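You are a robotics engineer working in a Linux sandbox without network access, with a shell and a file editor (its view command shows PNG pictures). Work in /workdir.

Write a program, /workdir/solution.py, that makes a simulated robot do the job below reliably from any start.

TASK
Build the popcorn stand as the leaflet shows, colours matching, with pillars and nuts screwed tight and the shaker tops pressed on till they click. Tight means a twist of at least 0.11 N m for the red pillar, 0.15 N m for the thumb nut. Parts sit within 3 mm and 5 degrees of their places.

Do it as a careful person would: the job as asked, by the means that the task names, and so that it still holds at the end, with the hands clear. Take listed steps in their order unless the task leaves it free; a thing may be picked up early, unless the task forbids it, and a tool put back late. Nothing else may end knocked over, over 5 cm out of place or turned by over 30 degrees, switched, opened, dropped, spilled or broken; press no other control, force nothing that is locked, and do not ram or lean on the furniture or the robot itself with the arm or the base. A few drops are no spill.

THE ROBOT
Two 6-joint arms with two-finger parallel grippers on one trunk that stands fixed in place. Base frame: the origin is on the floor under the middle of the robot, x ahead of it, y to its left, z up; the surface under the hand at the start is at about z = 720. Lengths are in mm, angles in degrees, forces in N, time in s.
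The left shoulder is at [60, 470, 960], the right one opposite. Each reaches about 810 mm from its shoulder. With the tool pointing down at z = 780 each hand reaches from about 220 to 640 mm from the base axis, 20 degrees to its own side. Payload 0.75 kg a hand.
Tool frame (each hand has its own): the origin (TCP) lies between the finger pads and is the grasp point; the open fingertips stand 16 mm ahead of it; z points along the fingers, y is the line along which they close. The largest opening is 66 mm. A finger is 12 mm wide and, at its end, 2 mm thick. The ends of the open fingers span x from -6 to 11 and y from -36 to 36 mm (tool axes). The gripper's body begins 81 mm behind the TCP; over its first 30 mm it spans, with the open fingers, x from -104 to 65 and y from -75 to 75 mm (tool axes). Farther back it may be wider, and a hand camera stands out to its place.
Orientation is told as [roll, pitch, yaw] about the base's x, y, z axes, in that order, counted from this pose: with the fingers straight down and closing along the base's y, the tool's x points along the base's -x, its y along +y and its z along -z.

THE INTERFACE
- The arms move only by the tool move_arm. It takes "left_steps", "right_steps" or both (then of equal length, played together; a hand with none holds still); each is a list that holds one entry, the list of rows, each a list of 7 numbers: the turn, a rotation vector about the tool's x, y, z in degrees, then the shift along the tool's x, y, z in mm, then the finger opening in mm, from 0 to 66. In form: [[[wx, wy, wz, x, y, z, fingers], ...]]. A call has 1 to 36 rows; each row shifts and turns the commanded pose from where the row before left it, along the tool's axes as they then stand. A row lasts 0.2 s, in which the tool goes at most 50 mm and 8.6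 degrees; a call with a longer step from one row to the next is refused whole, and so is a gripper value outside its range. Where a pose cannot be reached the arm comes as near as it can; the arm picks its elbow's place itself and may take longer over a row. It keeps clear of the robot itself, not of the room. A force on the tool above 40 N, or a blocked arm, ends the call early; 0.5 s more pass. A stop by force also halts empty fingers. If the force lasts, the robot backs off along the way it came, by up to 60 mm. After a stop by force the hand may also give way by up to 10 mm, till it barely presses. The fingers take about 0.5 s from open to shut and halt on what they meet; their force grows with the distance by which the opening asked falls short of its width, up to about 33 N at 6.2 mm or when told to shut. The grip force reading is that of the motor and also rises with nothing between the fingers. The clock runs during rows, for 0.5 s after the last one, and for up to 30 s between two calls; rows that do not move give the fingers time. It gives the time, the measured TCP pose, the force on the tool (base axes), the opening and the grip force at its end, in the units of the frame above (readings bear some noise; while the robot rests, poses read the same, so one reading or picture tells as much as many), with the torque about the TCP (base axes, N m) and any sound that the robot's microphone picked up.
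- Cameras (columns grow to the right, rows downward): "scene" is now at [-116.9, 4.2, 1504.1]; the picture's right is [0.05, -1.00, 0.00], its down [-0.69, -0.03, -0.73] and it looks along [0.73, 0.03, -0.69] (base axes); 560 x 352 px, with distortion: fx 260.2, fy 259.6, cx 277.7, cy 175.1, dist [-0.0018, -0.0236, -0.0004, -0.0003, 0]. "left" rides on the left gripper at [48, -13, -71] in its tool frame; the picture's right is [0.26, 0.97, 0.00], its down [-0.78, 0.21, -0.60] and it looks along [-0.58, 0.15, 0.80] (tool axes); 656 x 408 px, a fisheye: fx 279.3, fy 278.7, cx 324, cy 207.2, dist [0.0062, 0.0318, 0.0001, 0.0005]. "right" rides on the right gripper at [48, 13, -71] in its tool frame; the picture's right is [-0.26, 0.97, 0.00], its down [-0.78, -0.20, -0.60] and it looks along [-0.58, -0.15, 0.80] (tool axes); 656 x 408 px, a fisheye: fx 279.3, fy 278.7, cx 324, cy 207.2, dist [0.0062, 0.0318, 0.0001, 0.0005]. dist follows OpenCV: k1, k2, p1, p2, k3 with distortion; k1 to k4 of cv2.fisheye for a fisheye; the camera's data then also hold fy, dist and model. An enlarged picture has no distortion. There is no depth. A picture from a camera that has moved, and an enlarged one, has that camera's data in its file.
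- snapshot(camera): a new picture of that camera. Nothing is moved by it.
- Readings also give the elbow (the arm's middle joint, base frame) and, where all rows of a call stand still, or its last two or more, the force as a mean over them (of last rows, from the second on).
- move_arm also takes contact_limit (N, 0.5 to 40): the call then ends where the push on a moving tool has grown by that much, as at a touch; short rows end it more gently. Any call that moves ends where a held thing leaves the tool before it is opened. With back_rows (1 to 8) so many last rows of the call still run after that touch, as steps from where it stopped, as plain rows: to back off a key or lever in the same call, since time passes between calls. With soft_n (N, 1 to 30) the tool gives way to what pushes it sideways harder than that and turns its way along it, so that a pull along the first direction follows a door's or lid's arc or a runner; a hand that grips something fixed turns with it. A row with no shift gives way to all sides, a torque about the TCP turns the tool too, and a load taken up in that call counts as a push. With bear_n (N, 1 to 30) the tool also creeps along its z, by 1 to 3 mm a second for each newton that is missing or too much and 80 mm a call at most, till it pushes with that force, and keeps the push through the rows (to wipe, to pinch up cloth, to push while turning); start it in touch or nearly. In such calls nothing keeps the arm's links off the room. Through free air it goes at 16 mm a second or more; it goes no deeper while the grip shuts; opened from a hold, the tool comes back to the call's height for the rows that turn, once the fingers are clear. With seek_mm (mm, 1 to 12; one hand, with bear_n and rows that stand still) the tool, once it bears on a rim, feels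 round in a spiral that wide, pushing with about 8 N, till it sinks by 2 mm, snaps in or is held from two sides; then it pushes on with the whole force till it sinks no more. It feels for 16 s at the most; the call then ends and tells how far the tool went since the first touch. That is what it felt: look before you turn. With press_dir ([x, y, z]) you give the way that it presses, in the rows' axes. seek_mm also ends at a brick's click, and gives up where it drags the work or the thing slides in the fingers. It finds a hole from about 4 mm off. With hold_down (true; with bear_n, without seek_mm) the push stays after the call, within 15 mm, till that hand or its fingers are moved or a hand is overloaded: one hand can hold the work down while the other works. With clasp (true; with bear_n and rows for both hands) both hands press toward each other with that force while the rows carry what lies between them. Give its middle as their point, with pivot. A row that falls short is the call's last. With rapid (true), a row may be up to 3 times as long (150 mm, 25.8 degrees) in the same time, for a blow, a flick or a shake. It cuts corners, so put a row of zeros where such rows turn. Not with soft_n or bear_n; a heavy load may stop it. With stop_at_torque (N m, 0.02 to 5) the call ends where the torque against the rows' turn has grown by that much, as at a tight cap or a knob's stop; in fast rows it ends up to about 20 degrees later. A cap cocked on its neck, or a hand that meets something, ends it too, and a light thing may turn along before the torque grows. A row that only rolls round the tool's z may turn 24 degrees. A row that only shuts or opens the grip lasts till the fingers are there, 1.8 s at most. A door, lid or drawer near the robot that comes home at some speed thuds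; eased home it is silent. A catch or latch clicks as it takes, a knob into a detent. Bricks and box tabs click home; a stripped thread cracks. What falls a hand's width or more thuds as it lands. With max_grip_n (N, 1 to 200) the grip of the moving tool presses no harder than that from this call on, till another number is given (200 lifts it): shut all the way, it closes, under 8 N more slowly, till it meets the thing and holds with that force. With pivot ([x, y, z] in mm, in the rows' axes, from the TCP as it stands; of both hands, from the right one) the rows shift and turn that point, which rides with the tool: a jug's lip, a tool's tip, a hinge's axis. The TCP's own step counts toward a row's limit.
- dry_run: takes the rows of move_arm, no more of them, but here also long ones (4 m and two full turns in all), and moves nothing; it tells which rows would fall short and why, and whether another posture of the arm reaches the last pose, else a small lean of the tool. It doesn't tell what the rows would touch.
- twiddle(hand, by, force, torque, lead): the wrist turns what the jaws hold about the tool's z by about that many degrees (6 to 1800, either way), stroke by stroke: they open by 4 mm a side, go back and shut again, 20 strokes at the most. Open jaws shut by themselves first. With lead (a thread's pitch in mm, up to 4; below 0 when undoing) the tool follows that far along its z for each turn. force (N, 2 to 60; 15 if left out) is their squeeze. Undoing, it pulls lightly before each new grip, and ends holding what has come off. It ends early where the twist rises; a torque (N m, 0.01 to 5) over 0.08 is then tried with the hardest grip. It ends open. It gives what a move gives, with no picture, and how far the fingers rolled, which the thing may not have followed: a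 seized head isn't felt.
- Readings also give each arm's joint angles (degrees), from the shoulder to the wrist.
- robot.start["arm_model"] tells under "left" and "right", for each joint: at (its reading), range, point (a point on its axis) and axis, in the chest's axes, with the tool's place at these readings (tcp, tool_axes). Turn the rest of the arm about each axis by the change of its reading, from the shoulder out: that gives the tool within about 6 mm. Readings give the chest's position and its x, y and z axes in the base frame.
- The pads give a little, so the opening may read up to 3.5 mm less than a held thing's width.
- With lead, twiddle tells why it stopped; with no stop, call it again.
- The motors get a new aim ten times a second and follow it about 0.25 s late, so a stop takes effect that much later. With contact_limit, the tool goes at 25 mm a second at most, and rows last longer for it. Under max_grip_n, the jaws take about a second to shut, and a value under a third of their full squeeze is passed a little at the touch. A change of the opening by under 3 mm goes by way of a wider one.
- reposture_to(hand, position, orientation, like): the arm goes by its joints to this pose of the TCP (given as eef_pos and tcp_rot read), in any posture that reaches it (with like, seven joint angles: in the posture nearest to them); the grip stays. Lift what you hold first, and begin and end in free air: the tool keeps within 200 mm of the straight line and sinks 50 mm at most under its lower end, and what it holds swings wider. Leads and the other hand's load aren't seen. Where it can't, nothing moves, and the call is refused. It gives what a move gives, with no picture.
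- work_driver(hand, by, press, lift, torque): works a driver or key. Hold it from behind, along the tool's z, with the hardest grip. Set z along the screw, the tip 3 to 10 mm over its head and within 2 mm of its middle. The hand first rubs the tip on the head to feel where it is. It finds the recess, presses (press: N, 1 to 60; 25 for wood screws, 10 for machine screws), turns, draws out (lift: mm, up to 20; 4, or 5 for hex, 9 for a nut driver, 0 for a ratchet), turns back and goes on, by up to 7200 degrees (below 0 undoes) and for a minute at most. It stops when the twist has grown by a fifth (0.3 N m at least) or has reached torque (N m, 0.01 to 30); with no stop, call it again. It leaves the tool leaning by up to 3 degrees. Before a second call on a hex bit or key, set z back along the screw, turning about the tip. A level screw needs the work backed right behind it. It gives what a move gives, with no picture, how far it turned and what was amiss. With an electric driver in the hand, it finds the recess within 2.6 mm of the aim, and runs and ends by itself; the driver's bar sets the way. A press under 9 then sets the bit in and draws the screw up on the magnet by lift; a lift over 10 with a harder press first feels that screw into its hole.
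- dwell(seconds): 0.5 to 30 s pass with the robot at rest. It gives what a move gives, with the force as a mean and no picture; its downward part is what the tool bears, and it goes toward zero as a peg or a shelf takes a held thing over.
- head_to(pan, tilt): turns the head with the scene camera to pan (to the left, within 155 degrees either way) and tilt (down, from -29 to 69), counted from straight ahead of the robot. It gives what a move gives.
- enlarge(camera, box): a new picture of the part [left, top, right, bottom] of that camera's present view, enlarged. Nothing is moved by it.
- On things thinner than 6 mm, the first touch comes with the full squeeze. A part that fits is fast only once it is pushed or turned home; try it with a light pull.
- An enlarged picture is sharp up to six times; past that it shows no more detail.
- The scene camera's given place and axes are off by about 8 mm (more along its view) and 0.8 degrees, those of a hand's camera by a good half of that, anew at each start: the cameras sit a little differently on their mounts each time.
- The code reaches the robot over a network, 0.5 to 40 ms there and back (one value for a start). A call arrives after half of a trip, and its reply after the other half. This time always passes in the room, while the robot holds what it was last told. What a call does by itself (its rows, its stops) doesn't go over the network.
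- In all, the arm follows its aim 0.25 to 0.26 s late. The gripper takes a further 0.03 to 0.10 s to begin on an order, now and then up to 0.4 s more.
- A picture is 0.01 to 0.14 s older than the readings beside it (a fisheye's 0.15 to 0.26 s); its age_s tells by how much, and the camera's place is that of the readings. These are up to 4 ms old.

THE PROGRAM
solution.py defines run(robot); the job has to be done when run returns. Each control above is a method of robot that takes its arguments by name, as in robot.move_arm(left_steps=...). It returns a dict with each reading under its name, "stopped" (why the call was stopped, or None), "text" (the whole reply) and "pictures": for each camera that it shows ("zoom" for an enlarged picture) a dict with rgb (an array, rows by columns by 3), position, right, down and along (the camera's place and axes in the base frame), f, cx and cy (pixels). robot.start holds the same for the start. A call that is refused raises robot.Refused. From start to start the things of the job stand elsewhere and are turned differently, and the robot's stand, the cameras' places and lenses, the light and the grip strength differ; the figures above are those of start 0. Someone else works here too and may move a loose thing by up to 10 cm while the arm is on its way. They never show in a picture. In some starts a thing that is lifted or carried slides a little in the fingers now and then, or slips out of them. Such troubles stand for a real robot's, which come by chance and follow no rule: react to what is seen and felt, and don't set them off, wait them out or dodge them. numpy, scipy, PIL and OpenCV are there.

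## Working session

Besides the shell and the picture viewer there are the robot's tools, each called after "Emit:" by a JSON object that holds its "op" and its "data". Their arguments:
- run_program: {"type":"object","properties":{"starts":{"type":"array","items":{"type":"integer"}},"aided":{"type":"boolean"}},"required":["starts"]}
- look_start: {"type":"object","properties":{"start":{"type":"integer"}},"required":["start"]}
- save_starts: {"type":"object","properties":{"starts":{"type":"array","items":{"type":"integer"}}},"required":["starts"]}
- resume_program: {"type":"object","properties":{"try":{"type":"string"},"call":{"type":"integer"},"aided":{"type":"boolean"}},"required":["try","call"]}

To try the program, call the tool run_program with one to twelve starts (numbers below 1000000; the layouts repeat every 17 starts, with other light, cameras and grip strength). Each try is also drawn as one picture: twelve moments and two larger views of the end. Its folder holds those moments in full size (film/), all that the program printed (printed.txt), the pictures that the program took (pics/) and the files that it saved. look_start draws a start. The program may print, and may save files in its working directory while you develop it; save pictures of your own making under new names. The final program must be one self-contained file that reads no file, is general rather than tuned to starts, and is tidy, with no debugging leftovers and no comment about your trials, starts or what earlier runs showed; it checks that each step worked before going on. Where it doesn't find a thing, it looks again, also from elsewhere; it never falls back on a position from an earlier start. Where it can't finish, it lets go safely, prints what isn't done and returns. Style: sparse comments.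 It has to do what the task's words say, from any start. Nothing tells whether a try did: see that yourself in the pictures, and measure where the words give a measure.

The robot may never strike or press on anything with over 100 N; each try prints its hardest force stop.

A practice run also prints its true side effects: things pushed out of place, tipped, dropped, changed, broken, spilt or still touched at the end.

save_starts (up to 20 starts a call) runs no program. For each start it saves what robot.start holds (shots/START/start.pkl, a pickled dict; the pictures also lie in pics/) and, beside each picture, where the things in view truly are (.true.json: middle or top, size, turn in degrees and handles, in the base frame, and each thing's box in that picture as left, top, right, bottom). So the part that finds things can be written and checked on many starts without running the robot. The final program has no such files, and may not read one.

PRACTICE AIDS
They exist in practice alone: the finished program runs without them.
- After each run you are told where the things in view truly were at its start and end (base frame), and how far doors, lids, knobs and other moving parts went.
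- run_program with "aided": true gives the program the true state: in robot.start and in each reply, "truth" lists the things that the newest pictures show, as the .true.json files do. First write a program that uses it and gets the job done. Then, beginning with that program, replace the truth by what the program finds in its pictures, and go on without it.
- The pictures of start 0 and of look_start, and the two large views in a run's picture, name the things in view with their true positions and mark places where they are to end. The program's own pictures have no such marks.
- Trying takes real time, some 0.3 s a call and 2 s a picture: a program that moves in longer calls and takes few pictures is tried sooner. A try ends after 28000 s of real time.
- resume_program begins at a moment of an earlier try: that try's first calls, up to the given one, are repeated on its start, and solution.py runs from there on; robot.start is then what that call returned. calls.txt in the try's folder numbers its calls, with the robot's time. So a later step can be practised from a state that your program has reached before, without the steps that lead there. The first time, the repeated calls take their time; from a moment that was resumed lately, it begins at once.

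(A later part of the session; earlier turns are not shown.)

```bash
cd /workdir && cat src/a_arm.py
```

```text
"""Builds the popcorn stand with two arms.

Lengths are in mm and angles in degrees, in the robot's base frame.
"""
from collections import Counter, namedtuple
from contextlib import suppress
from functools import cached_property, lru_cache
from itertools import combinations, cycle, product

import cv2
import numpy as np
from scipy.spatial.transform import Rotation

X, Y, Z = np.eye(3)
DOWN = np.diag([-1.0, 1.0, -1.0])


class Setback(Exception):
    """A step did not work this time."""


# ---------------------------------------------------------------- geometry

def vec(*values):
    return np.array(values, float)


def norm(v):
    return np.linalg.norm(v, axis=-1)


def unit(v):
    return v / (norm(v)[..., None] + 1e-12)


def rot(v):
    return Rotation.from_rotvec(v, degrees=True).as_matrix()


def rotvec(R):
    return Rotation.from_matrix(R).as_rotvec(degrees=True)


def about(i, j, angle):
    a = np.radians(angle)
    R = np.zeros(np.shape(a) + (3, 3))
    R[..., 3 - i - j, 3 - i - j] = 1
    R[..., i, i] = R[..., j, j] = np.cos(a)
    R[..., j, i] = np.sin(a)
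    R[..., i, j] = -R[..., j, i]
    return R


def rx(angle):
    return about(1, 2, angle)


def ry(angle):
    return about(2, 0, angle)


def rz(angle):
    return about(0, 1, angle)


def heading(v):
    return np.degrees(np.arctan2(v[..., 1], v[..., 0]))


def between(a, b):
    return np.degrees(np.arccos(np.clip((unit(a) * unit(b)).sum(-1), -1, 1)))


def wrap(angle):
    return (angle + 180) % 360 - 180


def ramp(value, low, high):
    return np.clip((value - low) / (high - low), 0, 1)


def swing(a, b):
    """The shortest rotation that takes direction a to direction b."""
    return rot(unit(np.cross(a, b) + [1e-9, 0, 0]) * between(a, b)[..., None])


# -------------------------------------------------------------------- arms

ELBOW, FOREARM, HAND = vec(59.55, 0, 300), 300.0, 199.7
UPPER_ARM, ELBOW_BEND = norm(ELBOW), between(ELBOW, Z)
LOWEST = vec(-120, -60, 21, -150, 4, -172)
HIGHEST = vec(120, 69.8, 160, 150, 123, 172)
FRICTION = vec(0.15, 0.76, 0.4, 0.13, 0.14, 0.1)
CAMERA = vec(48.05, -12.73, -70.95)
OPEN = 66.0


def chain(q):
    """Elbow, wrist, tool point and tool axes as seen from the shoulder."""
    R = rz(q[..., 0]) @ ry(q[..., 1])
    elbow = R @ ELBOW
    R = R @ ry(q[..., 2])
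    wrist = elbow + R[..., 2] * FOREARM
    R = R @ rz(q[..., 3]) @ ry(q[..., 4]) @ rz(q[..., 5])
    return elbow, wrist, wrist + R[..., 2] * HAND, R


class Arm:
    """One arm, steered in true joint angles with sag and friction fed forward."""

    def __init__(self, robot, side):
        self.robot, self.side = robot, side
        self.sign = 1 if side == 'left' else -1
        self.shoulder = vec(60, 470 * self.sign, 960)
        self.raw = np.zeros(6)
        self.correct(np.zeros(18))
        self.bias = np.zeros(6)
        self.opening = OPEN
        self.heard = ''
        self.held = self.grasp = self.cast = None
        self.slipped, self.adrift = False, True
        self.read(robot.start)
        self.aim = self.raw - self.sag(self.raw)
        picture = robot.start['pictures'][side]
        self.mount = chain(self.raw)[3].T @ camera_axes(picture)

    def correct(self, errors):
        """Sets the joint offsets and the shift and turn of the camera and of the shoulder."""
        self.errors = errors
        self.origin, self.stance = self.shoulder + errors[12:15], rot(errors[15:])
        self.update()

    def forward(self, q):
        _, _, p, R = chain(q)
        return self.origin + p @ self.stance.T, self.stance @ R

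    def inverse(self, p, R, least_bend=0.0):
        R = self.stance.T @ R
        w = (p - self.origin) @ self.stance - HAND * R[..., 2]
        c = (norm(w) ** 2 - UPPER_ARM ** 2 - FOREARM ** 2) / (2 * UPPER_ARM * FOREARM)
        bend = np.maximum(np.arccos(np.clip(c, -1, 1)), np.radians(least_bend))
        lift = np.arctan2(FOREARM * np.sin(bend), UPPER_ARM + FOREARM * np.cos(bend))
        q1, q2 = heading(w), between(w, Z) - np.degrees(lift) - ELBOW_BEND
        q3 = np.degrees(bend) + ELBOW_BEND
        M = np.swapaxes(rz(q1) @ ry(q2 + q3), -1, -2) @ R
        q6 = heading(M[..., 2, :] * [-1, 1, 1])
        return np.stack([q1, q2, q3, heading(M[..., 2]), between(M[..., 2], Z), q6], -1)

    def nearest(self, p, R):
        """Joint angles that come as near to a pose as the arm can."""
        return np.clip(self.inverse(p, R, 12), LOWEST + self.errors[:6], HIGHEST + self.errors[:6])

    def reaches(self, q, margin=0.0):
        q, spare = q - self.errors[:6], margin * vec(1, 0.3, 1, 1, 1, 1)
        within = ((q > LOWEST + spare) & (q < HIGHEST - spare)).all(-1)
        return within & (self.bulge(q) < 55 - 2 * margin)

    def bulge(self, q):
        """How far an upper arm that leans back stands out to the side."""
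        turn, lean = np.sin(np.radians([q[..., 0], q[..., 1]]))
        return self.sign * ELBOW[2] * turn * np.minimum(lean, 0)

    def jacobian(self, q, tip=np.zeros(3)):
        p, R = self.forward(q + np.vstack([np.zeros(6), np.eye(6) * 0.01]))
        p = p + R @ tip
        return np.hstack([p[1:] - p[0], rotvec(R[1:] @ R[0].T)]).T / 0.01

    @staticmethod
    def sag(q):
        a, b, c = np.sin(np.radians([q[1] + ELBOW_BEND, q[1] + q[2], q[1] + q[2] + q[4]]))
        return vec(0, 0.82 * a + 0.6 * b + 0.21 * c, 0.4 * b + 0.09 * c, 0, 0.1 * b + 0.3 * c, 0)

    def camera(self, raw, errors):
        _, _, p, R = chain(raw + errors[:6])
        eye = p + R @ (CAMERA * [1, self.sign, 1] + errors[6:9])
        stance = rot(errors[15:])
        return (self.shoulder + errors[12:15] + stance @ eye,
                stance @ R @ rot(errors[9:12]) @ self.mount)

    def read(self, reply):
        """Takes in a reply; the rounded joint readings are refined by the pose."""
        def get(name):
            return np.array(reply[f'{self.side}_{name}'], float)
        q = get('joint angles')[[0, 1, 3, 4, 5, 6]]
        q[[0, 3, 5]] *= -self.sign
        _, _, p, R = chain(q)
        told = Rotation.from_euler('xyz', get('tcp_rot'), degrees=True).as_matrix() @ DOWN
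        weight = vec(0.4, 0.4, 0.4, 1, 1, 1)
        J = self.jacobian(q) * weight[:, None]
        miss = np.r_[get('eef_pos') - self.shoulder - p, rotvec(told @ R.T)] * weight
        self.raw = q + np.linalg.solve(J.T @ J + np.eye(6), J.T @ miss)
        self.force, self.torque = get('wrist_force'), get('wrist_torque')
        self.width = float(get('gripper_width'))
        self.stopped, self.clock = reply.get('stopped'), reply['t']
        self.heard += str(reply.get('heard') or '')
        self.reply = reply  #dbg
        self.update()

    def update(self):
        self.q = self.raw + self.errors[:6]
        self.p, self.R = self.forward(self.q)

    def anchor(self):
        """Sets the commanded pose anew, so that it is known exactly."""
        aim = self.raw - self.sag(self.raw)
        _, _, p, R = chain(aim)
        like = np.insert(self.raw * [-self.sign, 1, 1, -self.sign, 1, -self.sign], 2, 0)
        turn = Rotation.from_matrix(R @ DOWN).as_euler('xyz', degrees=True)
        with suppress(self.robot.Refused):
            self.read(self.robot.reposture_to(hand=self.side, position=(p + self.shoulder).tolist(),
                                              orientation=turn.tolist(), like=like.tolist()))
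            self.aim, self.bias, self.adrift = aim, np.zeros(6), False

    def send(self, aims, **options):
        """Plays commanded joint angles as rows; False if the robot stopped."""
        rows = []
        for aim in aims:
            (p0, R0), (p1, R1) = self.forward(self.aim), self.forward(aim)
            turn = rotvec(R0.T @ R1)
            rolling = norm(turn[:2]) < 1e-4 and (abs((p1 - p0) @ R0) < [1e-3, 1e-3, 0.25]).all()
            limit = 23.5 if rolling else 8.5
            n = int(max(norm(turn) / limit, norm(p1 - p0) / 49)) + 1
            for i in range(n):
                shift = (R0 @ rot(turn * i / n)).T @ (p1 - p0) / n
                rows.append(np.r_[turn / n, shift, self.opening].round(4).tolist())
            self.aim = np.array(aim)
        for i in range(0, len(rows), 36):
            reply = self.robot.move_arm(**{self.side + '_steps': [rows[i:i + 36]]}, **options)
            self.read(reply)
            self.stopped = self.stopped or next((k for k in reply if 'out of reach' in k), None)
            log_move(self, len(rows))
            if self.stopped:
                self.slipped = 'left the tool' in self.stopped
                self.aim, self.adrift = self.raw.copy(), True
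                return False
        return True

    def lag(self):
        """How far each joint's command runs ahead of the joint."""
        return self.aim + self.sag(self.raw) - self.bias - self.raw

    def follow(self, path, free=True, **options):
        """Moves through true joint angles; free moves also train the bias."""
        lead, last, aims = np.clip(self.lag(), -FRICTION, FRICTION), self.q, []
        start = self.q
        for q in path:
            lead = np.clip(lead + (q - last) * 16, -FRICTION, FRICTION)
            aims.append(q - self.errors[:6] - self.sag(q) + self.bias + lead)
            last = q
        done = self.send(aims, **options)
        if done and free:
            driven = (abs(lead) >= FRICTION) & (abs(last - start) > 0.03)
            self.bias = np.clip(self.bias + 0.35 * driven * (last - self.q), -0.8, 0.8)
        return done

    def line(self, p, R, step):
        """Joint angles along a straight line of the tool."""
        turn = rotvec(R @ self.R.T)
        n = int(max(norm(p - self.p) / step, norm(turn) / 7)) + 1
        t = np.arange(1, n + 1)[:, None] / n
        return self.inverse(self.p + (p - self.p) * t, rot(turn * t) @ self.R)

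    def rise(self, q, height):
        """Joint angles that lead straight up to a height, as nearly as the arm can."""
        p, R = self.forward(q)
        if height < p[2] + 2:
            return q[None]
        places = np.linspace(p, vec(*p[:2], height), int((height - p[2]) / 30) + 2)
        return np.vstack([q, self.nearest(places[1:], R)])

    def arc(self, a, b, bow=0.0):
        """Joint angles along a line of the joints, bowed sideways by the first joint."""
        def at(t):
            return a + np.outer(t, b - a) + np.outer(4 * t * (1 - t), [bow, 0, 0, 0, 0, 0])
        q = at(np.linspace(0, 1, 13))
        p, R = self.forward(q)
        turns = norm(rotvec(R[1:] @ np.swapaxes(R[:-1], 1, 2)))
        n = int(12 * max(norm(np.diff(p, axis=0)).max() / 42, turns.max() / 7.6,
                         abs(np.diff(q[:, :3], axis=0)).max() / 7)) + 1
        return at(np.arange(1, n + 1) / n)

    def slide(self, p, R, step=10.0):
        path = self.line(p, R, step)
        if not self.reaches(path, -2.5).all():
            raise Setback('a place is out of reach')
        if not self.follow(path):
            raise Setback(self.stopped)

    def settle(self, p, R, within=0.6, tip=np.zeros(3), height=1.5, turn=1.0, tries=6):
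        """Corrects in free air until the tool's point `tip` stands where it should."""
        weight = 1 / vec(within, within, height, 1, 1, turn)
        for _ in range(tries):
            miss = np.r_[p + R @ tip - self.p - self.R @ tip, rotvec(R @ self.R.T)] * weight
            if max(norm(miss[:2]), abs(miss[2]), norm(miss[3:5]), abs(miss[5])) < 1:
                return
            J = self.jacobian(self.q, tip) * weight[:, None]
            options = []
            for used in range(8):
                joints = [j for j in range(6) if j > 2 or used >> j & 1]
                change = np.zeros(6)
                A = J[:, joints]
                change[joints] = np.linalg.solve(A.T @ A + 0.05 * np.eye(len(joints)), A.T @ miss)
                options.append((norm(J @ change - miss) ** 2 + 0.2 * len(joints), change))
            change = min(options, key=lambda option: option[0])[1]
            if not self.follow([self.q + 0.9 * change * (abs(change) > 0.04)]):
                return

    def lower(self, p, R, step=2.5, push=6.0):
        """Sinks to p in short steps until something bears; gives the height left."""
        z = self.p[2]
        while self.p[2] > p[2] + 1 and z > self.p[2] - push:
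            z = min(z, self.p[2]) - min(step, max(self.p[2] - p[2], 1.5))
            q = self.inverse(vec(*p[:2], z), R)
            q[3:] = self.inverse(vec(*p[:2], max(z, self.p[2] - step)), R)[3:]
            if not self.follow([q], free=False):
                break
        return self.p[2] - p[2]

    def clicked(self):
        return 'snap' in self.heard or 'click' in self.heard

    def press(self, push):
        """Bears down ever harder, without drifting aside, until something clicks."""
        p, R, aside = self.p, self.R, np.zeros(3)
        for depth in np.arange(4, push + 1, 2):
            aside = np.clip(aside + 0.8 * (p - self.p) * [1, 1, 0], -8, 8)
            q = self.inverse(vec(*p[:2], self.p[2] - depth) + aside, R)
            q[3:] = self.inverse(vec(*p[:2], self.p[2]), R)[3:]
            if self.clicked() or not self.follow([q], free=False):
                break

    def roll(self, angle, sink=0.0, step=23.0, **options):
        """Turns about the tool's axis."""
        n = int(abs(angle) / step) + 1
        p, R = self.forward(self.aim)
        t = np.arange(1, n + 1) / n
        aims = self.inverse(p + np.outer(t * sink, R[:, 2]), R @ rz(t * angle))
        return self.send(aims, **options)

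    def twist(self):
        """The torque against a tightening turn of the tool."""
        return -self.torque @ self.R[:, 2]

    def let_go(self, opening):
        """Stops pressing on whatever the tool touches, without turning back, and opens."""
        self.send([np.r_[(self.raw - self.sag(self.raw) + self.bias)[:5], self.aim[5]]])
        self.fingers(opening)
        if self.adrift:
            self.anchor()

    def fingers(self, opening, **options):
        self.opening = float(np.clip(opening, 0, OPEN))
        self.send([self.aim] * 2, **options)


def camera_axes(picture):
    u, _, v = np.linalg.svd(np.c_[picture['right'], picture['down'], picture['along']])
    return u @ v
```

```bash
cd /workdir && cat src/d_plan.py src/b_shapes.py
```

```text
# ---------------------------------------------------------------- planning

Grasp = namedtuple('Grasp', 'held opening width force cost')
Choice = namedtuple('Choice', 'cost arm grasp thing')
WORK_PLACE, WORK_YAW = vec(320, -35), -90.0
FLOORS = ('table', 'left board', 'right board')
# Where a round part can be held across: height, opening, width and a cost.
WAISTS = {PILLAR: [(29, 46, 24, 0)], NUT: [(12, 46, 24, 0)], TOP: [(11, 58, 37, 0)],
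          SHAKER: [(37, 58, 37, 0), (59, 58, 34, 3)],
          TUB: [(52, OPEN, 53, 0), (70, OPEN, 56, 1), (16, 56, 46, 3), (7, 51, 44, 5)]}
HAND_BALLS = np.array([(x, y, -86, 14) for x in (-10, 10) for y in range(-66, 67, 22)] + [
    (56, -15, -81, 19), (35, -10, -88, 13), (-12, 0, -117, 32), (-55, 0, -125, 22),
    (-80, 0, -120, 22), (-100, 0, -114, 22), (0, 0, -160, 40), (0, 0, -200, 45)], float)


def hand_balls(arm, opening, held):
    """The hand and what it holds as rows of x, y, z and radius."""
    heights = (16, 10, 3, -5, -14, -24, -35, -45, -60, -75)
    points = [finger(heights, opening, side, (-1, 0, 1)) for side in (-1, 1)]
    points += [held.cloud] if held else []
    return np.vstack([raised(np.vstack(points), 0), HAND_BALLS * [1, arm.sign, 1, 1]])


def gaps(arm, p, R, opening, things, held=None):
    """For each pose of the tool, how near the hand comes to any of the things."""
    balls = hand_balls(arm, opening, held)
    P = p[:, None] + balls[:, :3] @ np.swapaxes(R, 1, 2)
    gap = np.full(len(p), 80.0)
    for thing in things:
        near = thing.distance(p - 80 * R[..., 2]) < 230
        if near.any():
            gap[near] = np.minimum(gap[near], (thing.distance(P[near]) - balls[:, 3]).min(1))
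    return gap


def tool_pose(held, p, R):
    """Where the tool is when the thing that it holds is at (p, R)."""
    R = R @ held.R.T
    return p - R @ held.p, R


def grasps(thing, final):
    """The ways to hold a thing, best first; final ones are fit for mounting it."""
    shape, ways = thing.shape, []

    def add(place, R, depth, opening, width, cost, force=200, across=PAD_X):
        held = thing.at(np.zeros(3), np.eye(3)).within(place - R @ vec(across, 0, depth), R)
        ways.append(Grasp(held, opening, width, force, cost))

    flips = DOWN @ rz([0, 180])
    depths = {8: 0, 10.5: 0.8} if final else {8: 0, 10.5: 0.8, 13: 4}
    if shape is BASE:
        for x, lean, flip in product((-33, 33), range(-40, 41, 10), flips):
            add(vec(x, POCKET_Y, 14.5 + abs(lean) / 10), rz(90) @ ry(lean) @ flip,
                16, 50, 27, abs(lean) / 12)
    elif shape is RACK:
        for depth, flip in product((12, 13.5), flips):
            add(vec(-33, 0, 4), rz(90) @ flip, depth, 35, 11, 4 * (depth - 12))
    elif shape is SIGN:
        for lean, depth, flip in product((50, 55, 60), (6, 17.8), flips):
            add(vec(0, 35.5, 0), rx(lean - 90) @ rz(90) @ flip, depth, OPEN, 59,
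                (lean - 50) / 30 + depth / 6)
        for x, flip in product((0, -45), flips):
            add(vec(x, 82, 0), rx(-90) @ flip, 8, 30, 4, 5)
    elif shape is TUB and final:
        for flip in flips:
            add(vec(0, 27.6, 76), rx(-5.4) @ flip, 8, 36, 3, 0, 15)
    else:
        waists, leans = (WAISTS[shape][:1], [0]) if final else (WAISTS[shape], range(-175, 181, 5))
        force = 15 if shape is TUB else 200
        for (height, opening, width, cost), lean, depth in product(waists, leans, depths):
            add(Z * height, ry(lean) @ DOWN, depth, opening, width,
                cost + abs(lean) / 30 + depths[depth], force, PAD_X if lean else 0)
    return sorted(ways, key=lambda grasp: grasp.cost)


def snug(grasp):
    """The same grasp with the fingers opening only a little."""
    return grasp._replace(opening=min(grasp.opening, grasp.width + 12))


def rests(shape):
    """The turns in which a part is put down, the preferred one first."""
    if isinstance(shape, Plate):
        return [(np.eye(3), range(0, 360, 15))]
    return [(np.eye(3), (0,)), (lying(shape, 180), (-30, 0, 30))]


class Planner:
    """Knows where things are and finds poses and paths between them."""

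    def __init__(self, arms):
        self.arms = self.left, self.right = arms
        self.things, self.parts = {}, {thing.name: thing for thing in round_parts()}
        self.begun, self.mounted = set(), set()
        self.keep_out, self.due = [], None
        self.random = np.random.default_rng(0)

    def note(self, *things):
        """Notes where things are; the base lies level and takes along what is on it."""
        for thing in things:
            if thing.shape is BASE:
                self.things['base'] = levelled(thing)
                self.note(*map(self.seat, self.begun & set(self.things)))
            else:
                self.things[thing.name] = thing

    def last_seen(self, name):
        return self.things.get(name) or self.parts[name]

    def on_base(self, name):
        """A part of the finished stand, in the frame of the base."""
        thing = self.last_seen(name)
        return thing.at(SEATS[name].place, rx(90 * (thing.shape is SIGN)))

    def seat(self, name):
        base = self.last_seen('base')
        return self.on_base(name).moved(base.p, base.R)

    def others(self, *names):
        return [thing for name, thing in self.things.items() if name not in names]

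    def headroom(self, arm, p, R, grasp):
        """How far the open fingers stay above the table and the boards."""
        return gaps(arm, p, R, grasp.opening, [self.things[name] for name in FLOORS])

    def choose(self, arm, grasp, thing, shifts=np.zeros((1, 3)), costs=0.0, yaws=(0,),
               roll=None, skip=(), rise=15):
        """The best way for the hand to be on a thing, shifted and turned; None if none."""
        spins = np.arange(0, 360, 10) if isinstance(thing.shape, Round) else [0]
        turns = (rz(yaws)[:, None] @ thing.R @ rz(spins)).reshape(-1, 3, 3)
        axes = turns @ grasp.held.R.T
        turns = turns[(axes[:, 2, 2] < -0.3) & (abs(axes[:, 2, 1]) < 0.72)]
        M = np.tile(turns, (len(shifts), 1, 1))
        P = np.repeat(thing.middle + shifts, len(turns), 0) - M @ thing.shape.middle
        p, R = tool_pose(grasp.held, P, M)
        q = arm.inverse(p, R)
        cost = np.repeat(costs + np.zeros(len(shifts)), len(turns)) + grasp.cost
        cost += 6 * abs(R[:, 2, 1]) + 2 * (1 + R[:, 2, 2]) + ~arm.reaches(q, 6)
        cost += abs(q[:, 5] - arm.q[5]) / 400 if roll is None else abs(q[:, 5] - roll) / 60
        above, behind = arm.inverse(p + rise * Z, R), arm.inverse(p - 45 * R[..., 2], R)
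        swerve = np.maximum(abs(above - q), abs(behind - q))[:, [3, 5]].max(1)
        cost += swerve / 30 + np.maximum(q[:, 1] - HIGHEST[1] + 7, 0) / 3
        fine = np.flatnonzero(arm.reaches(q, 0 if arm.held else 2) & arm.reaches(above)
                              & arm.reaches(behind) & (swerve < 45))
        fine = fine[np.argsort(cost[fine])[:120]]
        if not len(fine):
            return None
        p, R, P, M, cost = p[fine], R[fine], P[fine], M[fine], cost[fine]
        solids, back = self.others(thing.name, *FLOORS, *skip), -R[..., 2]
        gap = np.min([gaps(arm, p + way, R, grasp.opening, solids)
                      for way in (3 * Z, 25 * back, 55 * back, 25 * Z, 55 * Z)], 0)
        low = self.headroom(arm, p, R, grasp)
        own = gaps(arm, -np.outer([0, 8, 16, 25], Z), np.tile(np.eye(3), (4, 1, 1)),
                   grasp.opening, [grasp.held]).min()
        cost += np.maximum(16 - gap, 0) ** 2 / 40
        if arm.held:
            cost[(gap < 1) | (low < -6)] = np.inf
        else:
            cost[(gap < 3) | (low < (-1 if thing.shape is SIGN else 1.2)) | (own < 0.9)] = np.inf
        i = cost.argmin()
        return Choice(cost[i], arm, grasp, thing.at(P[i], M[i])) if cost[i] < np.inf else None

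    def ways_to_take(self, arms, thing, final=False, skip=()):
        ways = [self.choose(arm, grasp, thing, skip=skip)
                for arm in arms for grasp in grasps(thing, final)]
        return sorted(filter(None, ways), key=lambda way: way.cost)

    def way_to_put(self, arm, grasp, taker, turn, yaws=(0,)):
        """The best free place, within easy reach of `taker`, to put a thing down so turned."""
        thing = rested(grasp.held.at(np.zeros(3), turn), 0)
        thing = thing.at(thing.p - thing.middle * [1, 1, 0])
        radius = norm(thing.cloud[:, :2]).max()
        P = grid(range(280, 640, 15), range(-620, 540, 15), [0])
        floors = floor_under(P[:, None] + raised(circle(0, 0, radius + 8, 12), 0), self.others())
        P[:, 2] = floors.max(1)
        room = np.min([other.distance(P + 15 * Z) - radius for other in
                       self.others(thing.name, *FLOORS) + self.keep_out], 0)
        reach, aside = norm((P - taker.origin)[:, :2]), self.things['wall'].distance(P)
        fine = (np.ptp(floors, axis=1) == 0) & (room > 22) & (reach > 250) & (reach < 578)
        fine &= aside + radius < TABLE_WIDTH - 60
        costs = np.maximum(70 - room, 0) / 20 + np.maximum(200 - aside, 0) / 50
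        costs += abs(reach - 400) / 300
        P, costs = P[fine], costs[fine]
        if thing.name == self.due and radius < 15:
            corner = self.last_seen('base').place(vec(-110 * taker.sign, POCKET_Y, BASE.top))
            P, costs = np.vstack([P, corner]), np.r_[costs, 0]
        return self.choose(arm, grasp, thing, P + 7 * Z * (thing.shape is SIGN), costs, yaws)

    def way_to_shift(self, thing, taker, skip=()):
        """How to take a thing and put it down handier, for `taker` if that can be done at once."""
        takes = self.ways_to_take(self.arms, thing, skip=skip)
        for (turn, yaws), direct in product(rests(thing.shape), (True, False)):
            best = np.inf, None
            for take in takes:
                user = taker if direct else take.arm
                if take.cost + take.grasp.cost < best[0] - 0.7 and (direct or user is not taker):
                    put = self.way_to_put(take.arm, take.grasp, user, turn, yaws)
                    if put and take.cost + put.cost < best[0]:
                        best = take.cost + put.cost, (take, put)
            if best[1]:
                return best[1]
        return None

    def way_to_mount(self, arm, grasp, seat):
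        under = ['base', 'rack', seat.name.replace('top', 'shaker')]
        return self.choose(arm, snug(grasp), seat, roll=-135 if seat.shape in TIGHT else None,
                           skip=under[:1 if seat.shape is SHAKER else 3],
                           rise=SEATS[seat.name].entry + 22)

    def way_to_drag(self, path):
        """The grip that takes the base farthest along the path, and how many poses that is."""
        poses = np.array([base.p for base in path]), np.array([base.R for base in path])
        options = []
        for way in self.ways_to_take(self.arms, path[0]):
            p, R = tool_pose(way.grasp.held, *poses)
            q = way.arm.inverse(p, R)
            solids = self.others('base', *FLOORS, *self.mounted)
            fine = way.arm.reaches(q, 3) & (gaps(way.arm, p, R, way.grasp.opening, solids) > 10)
            count = 1 + np.cumprod(fine[1:] & (abs(np.diff(q, axis=0)).max(1) < 20)).sum()
            if count > 1:
                options.append((count + 5 * (count == len(path)) - way.cost, way, count))
        if not options:
            raise Setback('the base cannot be reached')
        return max(options, key=lambda option: option[0])[1:]

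    def route(self, arm, goal, margin=28.0):
        """Joint angles that lead up, over everything and down to the goal."""
        (a, A), (b, B) = arm.forward(arm.q), arm.forward(goal)
        solids, balls = self.others(), hand_balls(arm, arm.opening, arm.held)
        hang = max((balls[:, 3] - balls[:, :3] @ R[2]).max() for R in (A, B))
        least = TABLE + 108 + hang if norm((a - b)[:2]) > 50 else min(a[2], b[2])
        best = -np.inf, None
        for higher, inward in product(range(0, 200, 25), (0, 12, 26)):
            up, down = arm.rise(arm.q, least + higher), arm.rise(goal, least + higher)
            over = arm.arc(up[-1], down[-1], -inward * arm.sign)
            path = np.vstack([up, over, down[-2::-1]])
            P, R = arm.forward(path)
            gap = gaps(arm, P, R, max(arm.opening, arm.width), solids, arm.held)
            gap = np.minimum(gap, 67 + margin - arm.bulge(path))
            wanted = np.minimum(norm((P - a)[:, :2]) / 3 + min(gap[0], margin / 2) - 3,
                                norm((P - b)[:, :2]) / 3 + min(gap[-1], margin / 2) - 3)
            spare = (gap - np.minimum(wanted, margin)).min()
            best = max(best, (spare, path[1:]), key=lambda option: option[0])
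            if spare >= 0:
                break
        if best[0] < -8:
            raise Setback('there is no free way for the arm')
        return best[1]

    def viewpoints(self, arm, target, near, far, slant, margin):
        """Random joint angles from which the hand camera sees the target, and its places."""
        random, n, gaze = self.random, 5000, ry(-19) @ Z
        way = unit(random.normal(Z, [slant, slant, 0], (n, 3)))
        R = swing(gaze, -way) @ rot(gaze * random.uniform(-180, 180, (n, 1)))
        eye = target + way * random.uniform(near, far, (n, 1))
        p = eye - R @ (CAMERA * [1, arm.sign, 1])
        q = arm.inverse(p, R)
        fine = arm.reaches(q, 6) & (R[:, 2, 2] < -0.55)
        fine &= (p[:, 2] > TABLE + 110 + margin) & (p[:, 0] > 250)
        fine[fine] = gaps(arm, p[fine], R[fine], OPEN, self.others(), arm.held) > margin
        if not fine.any():
            raise Setback('no place to look from')
        return q[fine], eye[fine]

    def varied_views(self, arm, target, count):
        """A round of viewpoints that differ as much as they can in every joint."""
        q, _ = self.viewpoints(arm, target, 230, 480, 0.5, 70)
        spaced = q / [12, 15, 25, 25, 25, 70]
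        picked = [norm(spaced - spaced.mean(0)).argmin()]
        while len(picked) < count:
            picked.append(norm(spaced[:, None] - spaced[picked]).min(1).argmax())
        return sorted(q[picked], key=lambda q: q[5])

    def base_path(self):
        """Poses that lead the base out from between the boards, round, and to the work place."""
        base, yaw = self.things['base'], heading(self.things['base'].R[:, 0])
        middle = np.mean([self.things[name].p[1] for name in FLOORS[1:]])
        turn = wrap(WORK_YAW - yaw)
        marks = [(*base.p[:2], yaw), (*WORK_PLACE, yaw + turn)]
        if abs(turn) > 12:
            marks[1:1] = [(362, middle, yaw), (362, middle, yaw + turn)]
        if marks[-2][0] > WORK_PLACE[0] + 20 and abs(middle - WORK_PLACE[1]) > 30:
            marks[-1:-1] = [(WORK_PLACE[0], middle, yaw + turn)]
        path = [base]
        for a, b in zip(np.array(marks), np.array(marks[1:])):
            for x, y, yaw in np.linspace(a, b, int(norm((b - a) / [10, 10, 3.5])) + 2)[1:]:
                path.append(base.at(vec(x, y, base.p[2]), rz(yaw)))
        return path


# ------------------------------------------------------------------ shapes

def circle(x, y, r, n=32):
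    a = np.arange(n) * 2 * np.pi / n
    return np.c_[x + r * np.cos(a), y + r * np.sin(a)]


def oblong(x0, y0, x1, y1, r=0.0):
    corners = [(x1 - r, y1 - r), (x0 + r, y1 - r), (x0 + r, y0 + r), (x1 - r, y0 + r)]
    return np.vstack([np.roll(circle(*corner, r, 16), -4 * i, 0)[:5 if r else 1]
                      for i, corner in enumerate(corners)])


def mirrored(half):
    return np.vstack([half, np.array(half, float)[::-1] * [-1, 1]])


def raised(points, z):
    return np.c_[points, np.full(len(points), float(z))]


def grid(*axes):
    return np.stack(np.meshgrid(*axes, indexing='ij'), -1).reshape(-1, len(axes)).astype(float)


def trace(loops, step):
    """Points and directions along closed polygons."""
    points, ways = [], []
    for loop in loops:
        for a, b in zip(loop, np.roll(loop, -1, 0)):
            n = int(norm(b - a) / step) + 1
            points += [a + (b - a) * (i + 0.5) / n for i in range(n)]
            ways += [unit(b - a)] * n
    return np.array(points), np.array(ways)


def both(a, b):
    """The signed distance to the common part of two shapes at right angles."""
    return np.minimum(np.maximum(a, b), 0) + np.hypot(np.maximum(a, 0), np.maximum(b, 0))


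class Figure:
    """The signed distance to a plane figure whose first loop is the outer one."""

    def __init__(self, loops, grain):
        self.low, self.high, self.grain = loops[0].min(0) - 30, loops[0].max(0) + 30, grain
        inside = np.zeros(np.int32((self.high - self.low) / grain + 2)[::-1], np.uint8)
        cv2.fillPoly(inside, [np.int32((loop - self.low) / grain + 0.5) for loop in loops], 1)
        self.field = grain * (cv2.distanceTransform(1 - inside, cv2.DIST_L2, 0)
                              - cv2.distanceTransform(inside, cv2.DIST_L2, 0) + inside)

    def distance(self, u, v):
        a, b = np.clip(u, self.low[0], self.high[0]), np.clip(v, self.low[1], self.high[1])
        column = np.int32((a - self.low[0]) / self.grain + 0.5)
        row = np.int32((b - self.low[1]) / self.grain + 0.5)
        return self.field[row, column] + np.hypot(u - a, v - b)


class Block:
    """A box, given by two opposite corners, that only has to be kept clear of."""

    def __init__(self, *corners):
        low, high = vec(*corners).reshape(2, 3)
        self.middle, self.half = (low + high) / 2, (high - low) / 2
        self.size = norm(self.half)

    def distance(self, P):
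        x, y, z = np.moveaxis(abs(P - self.middle) - self.half, -1, 0)
        return both(both(x, y), z)


class Plate:
    """A flat part between two heights, with holes and printed marks."""

    def __init__(self, rim, bottom, top, holes=(), marks=(), floor=None, step=4.0):
        self.bottom, self.top, self.floor = bottom, top, floor
        self.whole, self.holed = Figure([rim], 0.5), Figure([rim, *holes], 0.5)
        self.points, self.ways = trace([rim, *holes, *marks], step)
        self.cloud = np.vstack([raised(trace([rim], 14)[0], z) for z in (bottom, top)])
        self.middle = (self.cloud.min(0) + self.cloud.max(0)) / 2
        self.size = norm(self.cloud - self.middle).max()

    def distance(self, P):
        x, y, z = np.moveaxis(P, -1, 0)
        d = both(self.holed.distance(x, y), np.maximum(z - self.top, self.bottom - z))
        if self.floor is None:
            return d
        return np.minimum(d, both(self.whole.distance(x, y),
                                  np.maximum(z - self.floor, self.bottom - z)))

    def outline(self, eye):
        return raised(self.points, self.top if eye[2] > 0 else self.bottom), raised(self.ways, 0)


class Round:
    """A body of revolution.

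    The profile lists (radius, height); rings are its visible circles as (radius,
    height, rounding); sides are the profile's segments that show as straight
    edges; paint is where it bears its colour.
    """

    def __init__(self, profile, rings, sides, paint):
        self.profile, self.rings, self.sides = np.array(profile, float), rings, sides
        self.section = Figure([mirrored(profile)], 0.25)
        self.radius, self.top = self.profile.max(0)
        self.cloud = np.vstack([raised(circle(0, 0, r, 12), z) for r, z in profile])
        self.paint = np.vstack([raised(circle(0, 0, r, 19), z) for r, z in paint])
        self.middle = Z * self.top / 2
        self.size = norm(self.cloud - self.middle).max()

    def distance(self, P):
        return self.section.distance(np.hypot(P[..., 0], P[..., 1]), P[..., 2])

    def outline(self, eye):
        points, ways = [], []
        for r, z, rounding in self.rings:
            out = raised(circle(0, 0, 1, int(min(max(12 + 2 * r, 450 * r / norm(eye)), 64))), 0)
            core = out * (r - rounding) + Z * (z - rounding)
            sight = eye - core
            slope = np.arctan2(-(sight * out).sum(1), sight[:, 2])[:, None]
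            keep = (slope[:, 0] > 0) & (slope[:, 0] < np.pi / 2) | (rounding < 2)
            slope = np.where(slope > 0, np.minimum(slope, np.pi / 2), np.minimum(-slope, 0.8))
            points.append((core + rounding * (out * np.cos(slope) + Z * np.sin(slope)))[keep])
            ways.append(np.cross(Z, out)[keep])
        for i in self.sides:
            (r0, z0), (r1, z1) = self.profile[i:i + 2]
            c = (r0 + (r1 - r0) * (eye[2] - z0) / (z1 - z0)) / (norm(eye[:2]) + 1e-9)
            for sign in (-1, 1) if abs(c) < 1 else ():
                out = rz(heading(eye) + sign * np.degrees(np.arccos(c)))[:, 0]
                a, b = out * r0 + Z * z0, out * r1 + Z * z1
                n = int(norm(np.cross(b - a, unit(eye - a))) * 6 / self.radius) + 1
                points.append(a + np.outer(np.arange(n) + 0.5, b - a) / n)
                ways.append(np.tile(unit(b - a), (n, 1)))
        points, ways = np.vstack(points), np.vstack(ways)
        seen = self.shows(points, eye)
        return points[seen], ways[seen]

    def facing(self, eye):
        """How squarely each spot of paint shows from `eye`."""
        (r0, z0), (r1, z1) = self.profile[:2]
        outward = unit(self.paint * [1, 1, 0]) - Z * (r1 - r0) / (z1 - z0)
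        outward[self.paint[:, 2] == self.top] = Z
        return ramp((outward * unit(eye - self.paint)).sum(1), 0.12, 0.38)

    def shows(self, points, eye):
        steps = np.arange(1.5, 2 * self.size, 1.5)[:, None, None]
        return self.distance(points + steps * unit(eye - points)).min(0) > -0.3


class Stack:
    """The shape of several things that stand on one another."""

    def __init__(self, things):
        self.things, self.middle, self.cloud = things, things[0].middle, things[0].cloud

    def outline(self, eye):
        outlines = [thing.outline(eye, [other for other in self.things[1:] if other is not thing])
                    for thing in self.things]
        return [np.vstack(part) for part in zip(*outlines)]


TABLE, TABLE_WIDTH = 720.0, 1200.0
AREA = np.array([[250.0, -650.0], [830.0, 560.0]])
PAD_X = 2.3
POCKETS = {'blue': -66.0, 'yellow': 0.0, 'red': 66.0}
STUDS = {'left': -119.0, 'right': 119.0}
POCKET_Y, STUD_Y, SLOT_Y = -53.0, 22.0, 42.0

BASE = Plate(oblong(-135, -82.5, 135, 82.5, 12), 0, 20, floor=12,
             holes=[circle(x, POCKET_Y, 20) for x in POCKETS.values()])
RACK = Plate(oblong(-133, -38, 133, 54, 12), 0, 8,
             holes=[*(circle(x, 0, 27.35) for x in POCKETS.values()),
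                    *(circle(x, 0, 3.9, 12) for x in STUDS.values()),
                    oblong(-15.65, SLOT_Y - 2.5, 15.65, SLOT_Y + 2.5)])
SIGN = Plate(mirrored([(12.6, 0), (14.6, 2), (14.7, 18), (29.8, 18), (29.8, 50.6),
                       (65, 55), (65, 92)]), -2, 2, marks=[oblong(-62, 57.7, 62, 89.1)], step=3)
BOARD = Plate(oblong(-130, -140, 130, 140, 12), 0, 9)
LEAFLET = Plate(oblong(-210, 0, 210, 297), -30, 0)
PILLAR = Round([(12.5, 0), (12.5, 44.5), (3, 44.5), (3, 62.5)],
               rings=[(12.5, 0, 0), (12.5, 44.5, 0.5), (2.2, 62.5, 0)], sides=[0, 2],
               paint=[(12.5, 8), (12.5, 22), (12.5, 36)])
NUT = Round([(12.5, 0), (12.5, 16), (11.3, 18.8), (8.5, 20)],
            rings=[(12.5, 0, 0), (12.5, 20, 4)], sides=[0],
            paint=[(12.5, 7), (12.5, 14), (7, 20)])
TUB = Round([(21, 0), (29, 85), (27, 85), (19, 3)],
            rings=[(21, 0, 0), (29, 85, 0)], sides=[0],
            paint=[(22.5, 15), (25, 42), (27.5, 70)])
SHAKER = Round([(19, 0), (19, 50), (17.8, 52.8), (15.4, 55), (15.4, 64.5), (13.9, 66)],
               rings=[(19, 0, 0), (19, 19, 0), (19, 41, 0), (19, 54, 4), (15.4, 66, 1.5)],
               sides=[0, 3], paint=[(19, 22), (19, 38)])
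TOP = Round([(19, 0), (19, 15), (18, 16)],
            rings=[(19, 0, 0), (19, 16, 1.2)], sides=[0],
            paint=[(19, 8), (14, 16), (5, 16)])

# The parts in the leaflet's order: place on the base, arm, and the part to aim by.
# A part meets its stud or hole `entry` above its place and sinks freely to `rest` above it.
Seat = namedtuple('Seat', 'place side guide entry rest')
SEATS = {
    **{f'{s} pillar': Seat(vec(x, STUD_Y, 20), s, 'base', 11, 4.2) for s, x in STUDS.items()},
    'rack': Seat(vec(0, STUD_Y, 64.5), 'left', 'base', 18, 0),
    **{f'{s} nut': Seat(vec(x, STUD_Y, 72.5), s, 'rack', 10, 6) for s, x in STUDS.items()},
    'sign': Seat(vec(0, STUD_Y + SLOT_Y, 54.5), 'left', 'rack', 18, 0),
    **{f'{c} tub': Seat(vec(x, STUD_Y, 20), 'right', 'rack', 53, 0) for c, x in POCKETS.items()},
    **{f'{c} shaker': Seat(vec(x, POCKET_Y, 12), 'right', 'base', 8, 0)
       for c, x in POCKETS.items()},
    **{f'{c} top': Seat(vec(x, POCKET_Y, 68), 'right', f'{c} shaker', 10, 0)
       for c, x in POCKETS.items()}}
TIGHT = {PILLAR: 0.11, NUT: 0.15}


class Thing:
    """A shape at a place."""

    def __init__(self, name, shape, p=np.zeros(3), R=np.eye(3), colour=None):
        self.name, self.shape, self.p, self.R, self.colour = name, shape, p, R, colour

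    def at(self, p, R=None):
        return Thing(self.name, self.shape, p, self.R if R is None else R, self.colour)

    def place(self, local):
        return local @ self.R.T + self.p

    def moved(self, p, R):
        """The thing as seen from outside the frame (p, R) that it is given in."""
        return self.at(p + R @ self.p, R @ self.R)

    def within(self, p, R):
        return self.at((self.p - p) @ R, R.T @ self.R)

    def local(self, P):
        return (P - self.p) @ self.R

    @property
    def middle(self):
        return self.place(self.shape.middle)

    @property
    def cloud(self):
        return self.place(self.shape.cloud)

    @property
    def tilt(self):
        return between(self.R[:, 2], Z)

    @property
    def aspect(self):
        """The direction from which the thing shows well."""
        return Z + 0.7 * self.R[:, 2] * (self.shape is SIGN)

    def distance(self, P):
        return self.shape.distance(self.local(P))

    def outline(self, eye, others=()):
        """The edges seen from `eye`, as points and directions."""
        points, ways = self.shape.outline(self.local(eye))
        points, ways = self.place(points), ways @ self.R.T
        for other in others:
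            rays = unit(eye - points)
            along = ((other.middle - points) * rays).sum(1)
            near = norm(other.middle - points - along[:, None] * rays) < other.shape.size
            if near.any() and other.shape.size < 170:
                steps = np.arange(-other.shape.size, other.shape.size, 2.5)[:, None]
                steps = np.clip(along[near] + steps, 4, norm(eye - points[near]))
                passed = points[near] + steps[..., None] * rays[near]
                near[near] = other.distance(passed).min(0) < 0.8
                points, ways = points[~near], ways[~near]
        return points, ways


def finger(heights, opening, side, across=(-1, 1)):
    """Points on a finger's two faces at these heights of the tool's frame."""
    u, v, z = grid(across, (0, 1), heights).T
    x = np.interp(z, [-45, 16], [0, PAD_X]) + u * np.interp(z, [-75, -45, 16], [22, 29, 6])
    return np.c_[x, side * (opening / 2 + v * np.minimum(2 + 0.38 * (16 - z), 25)), z]
```

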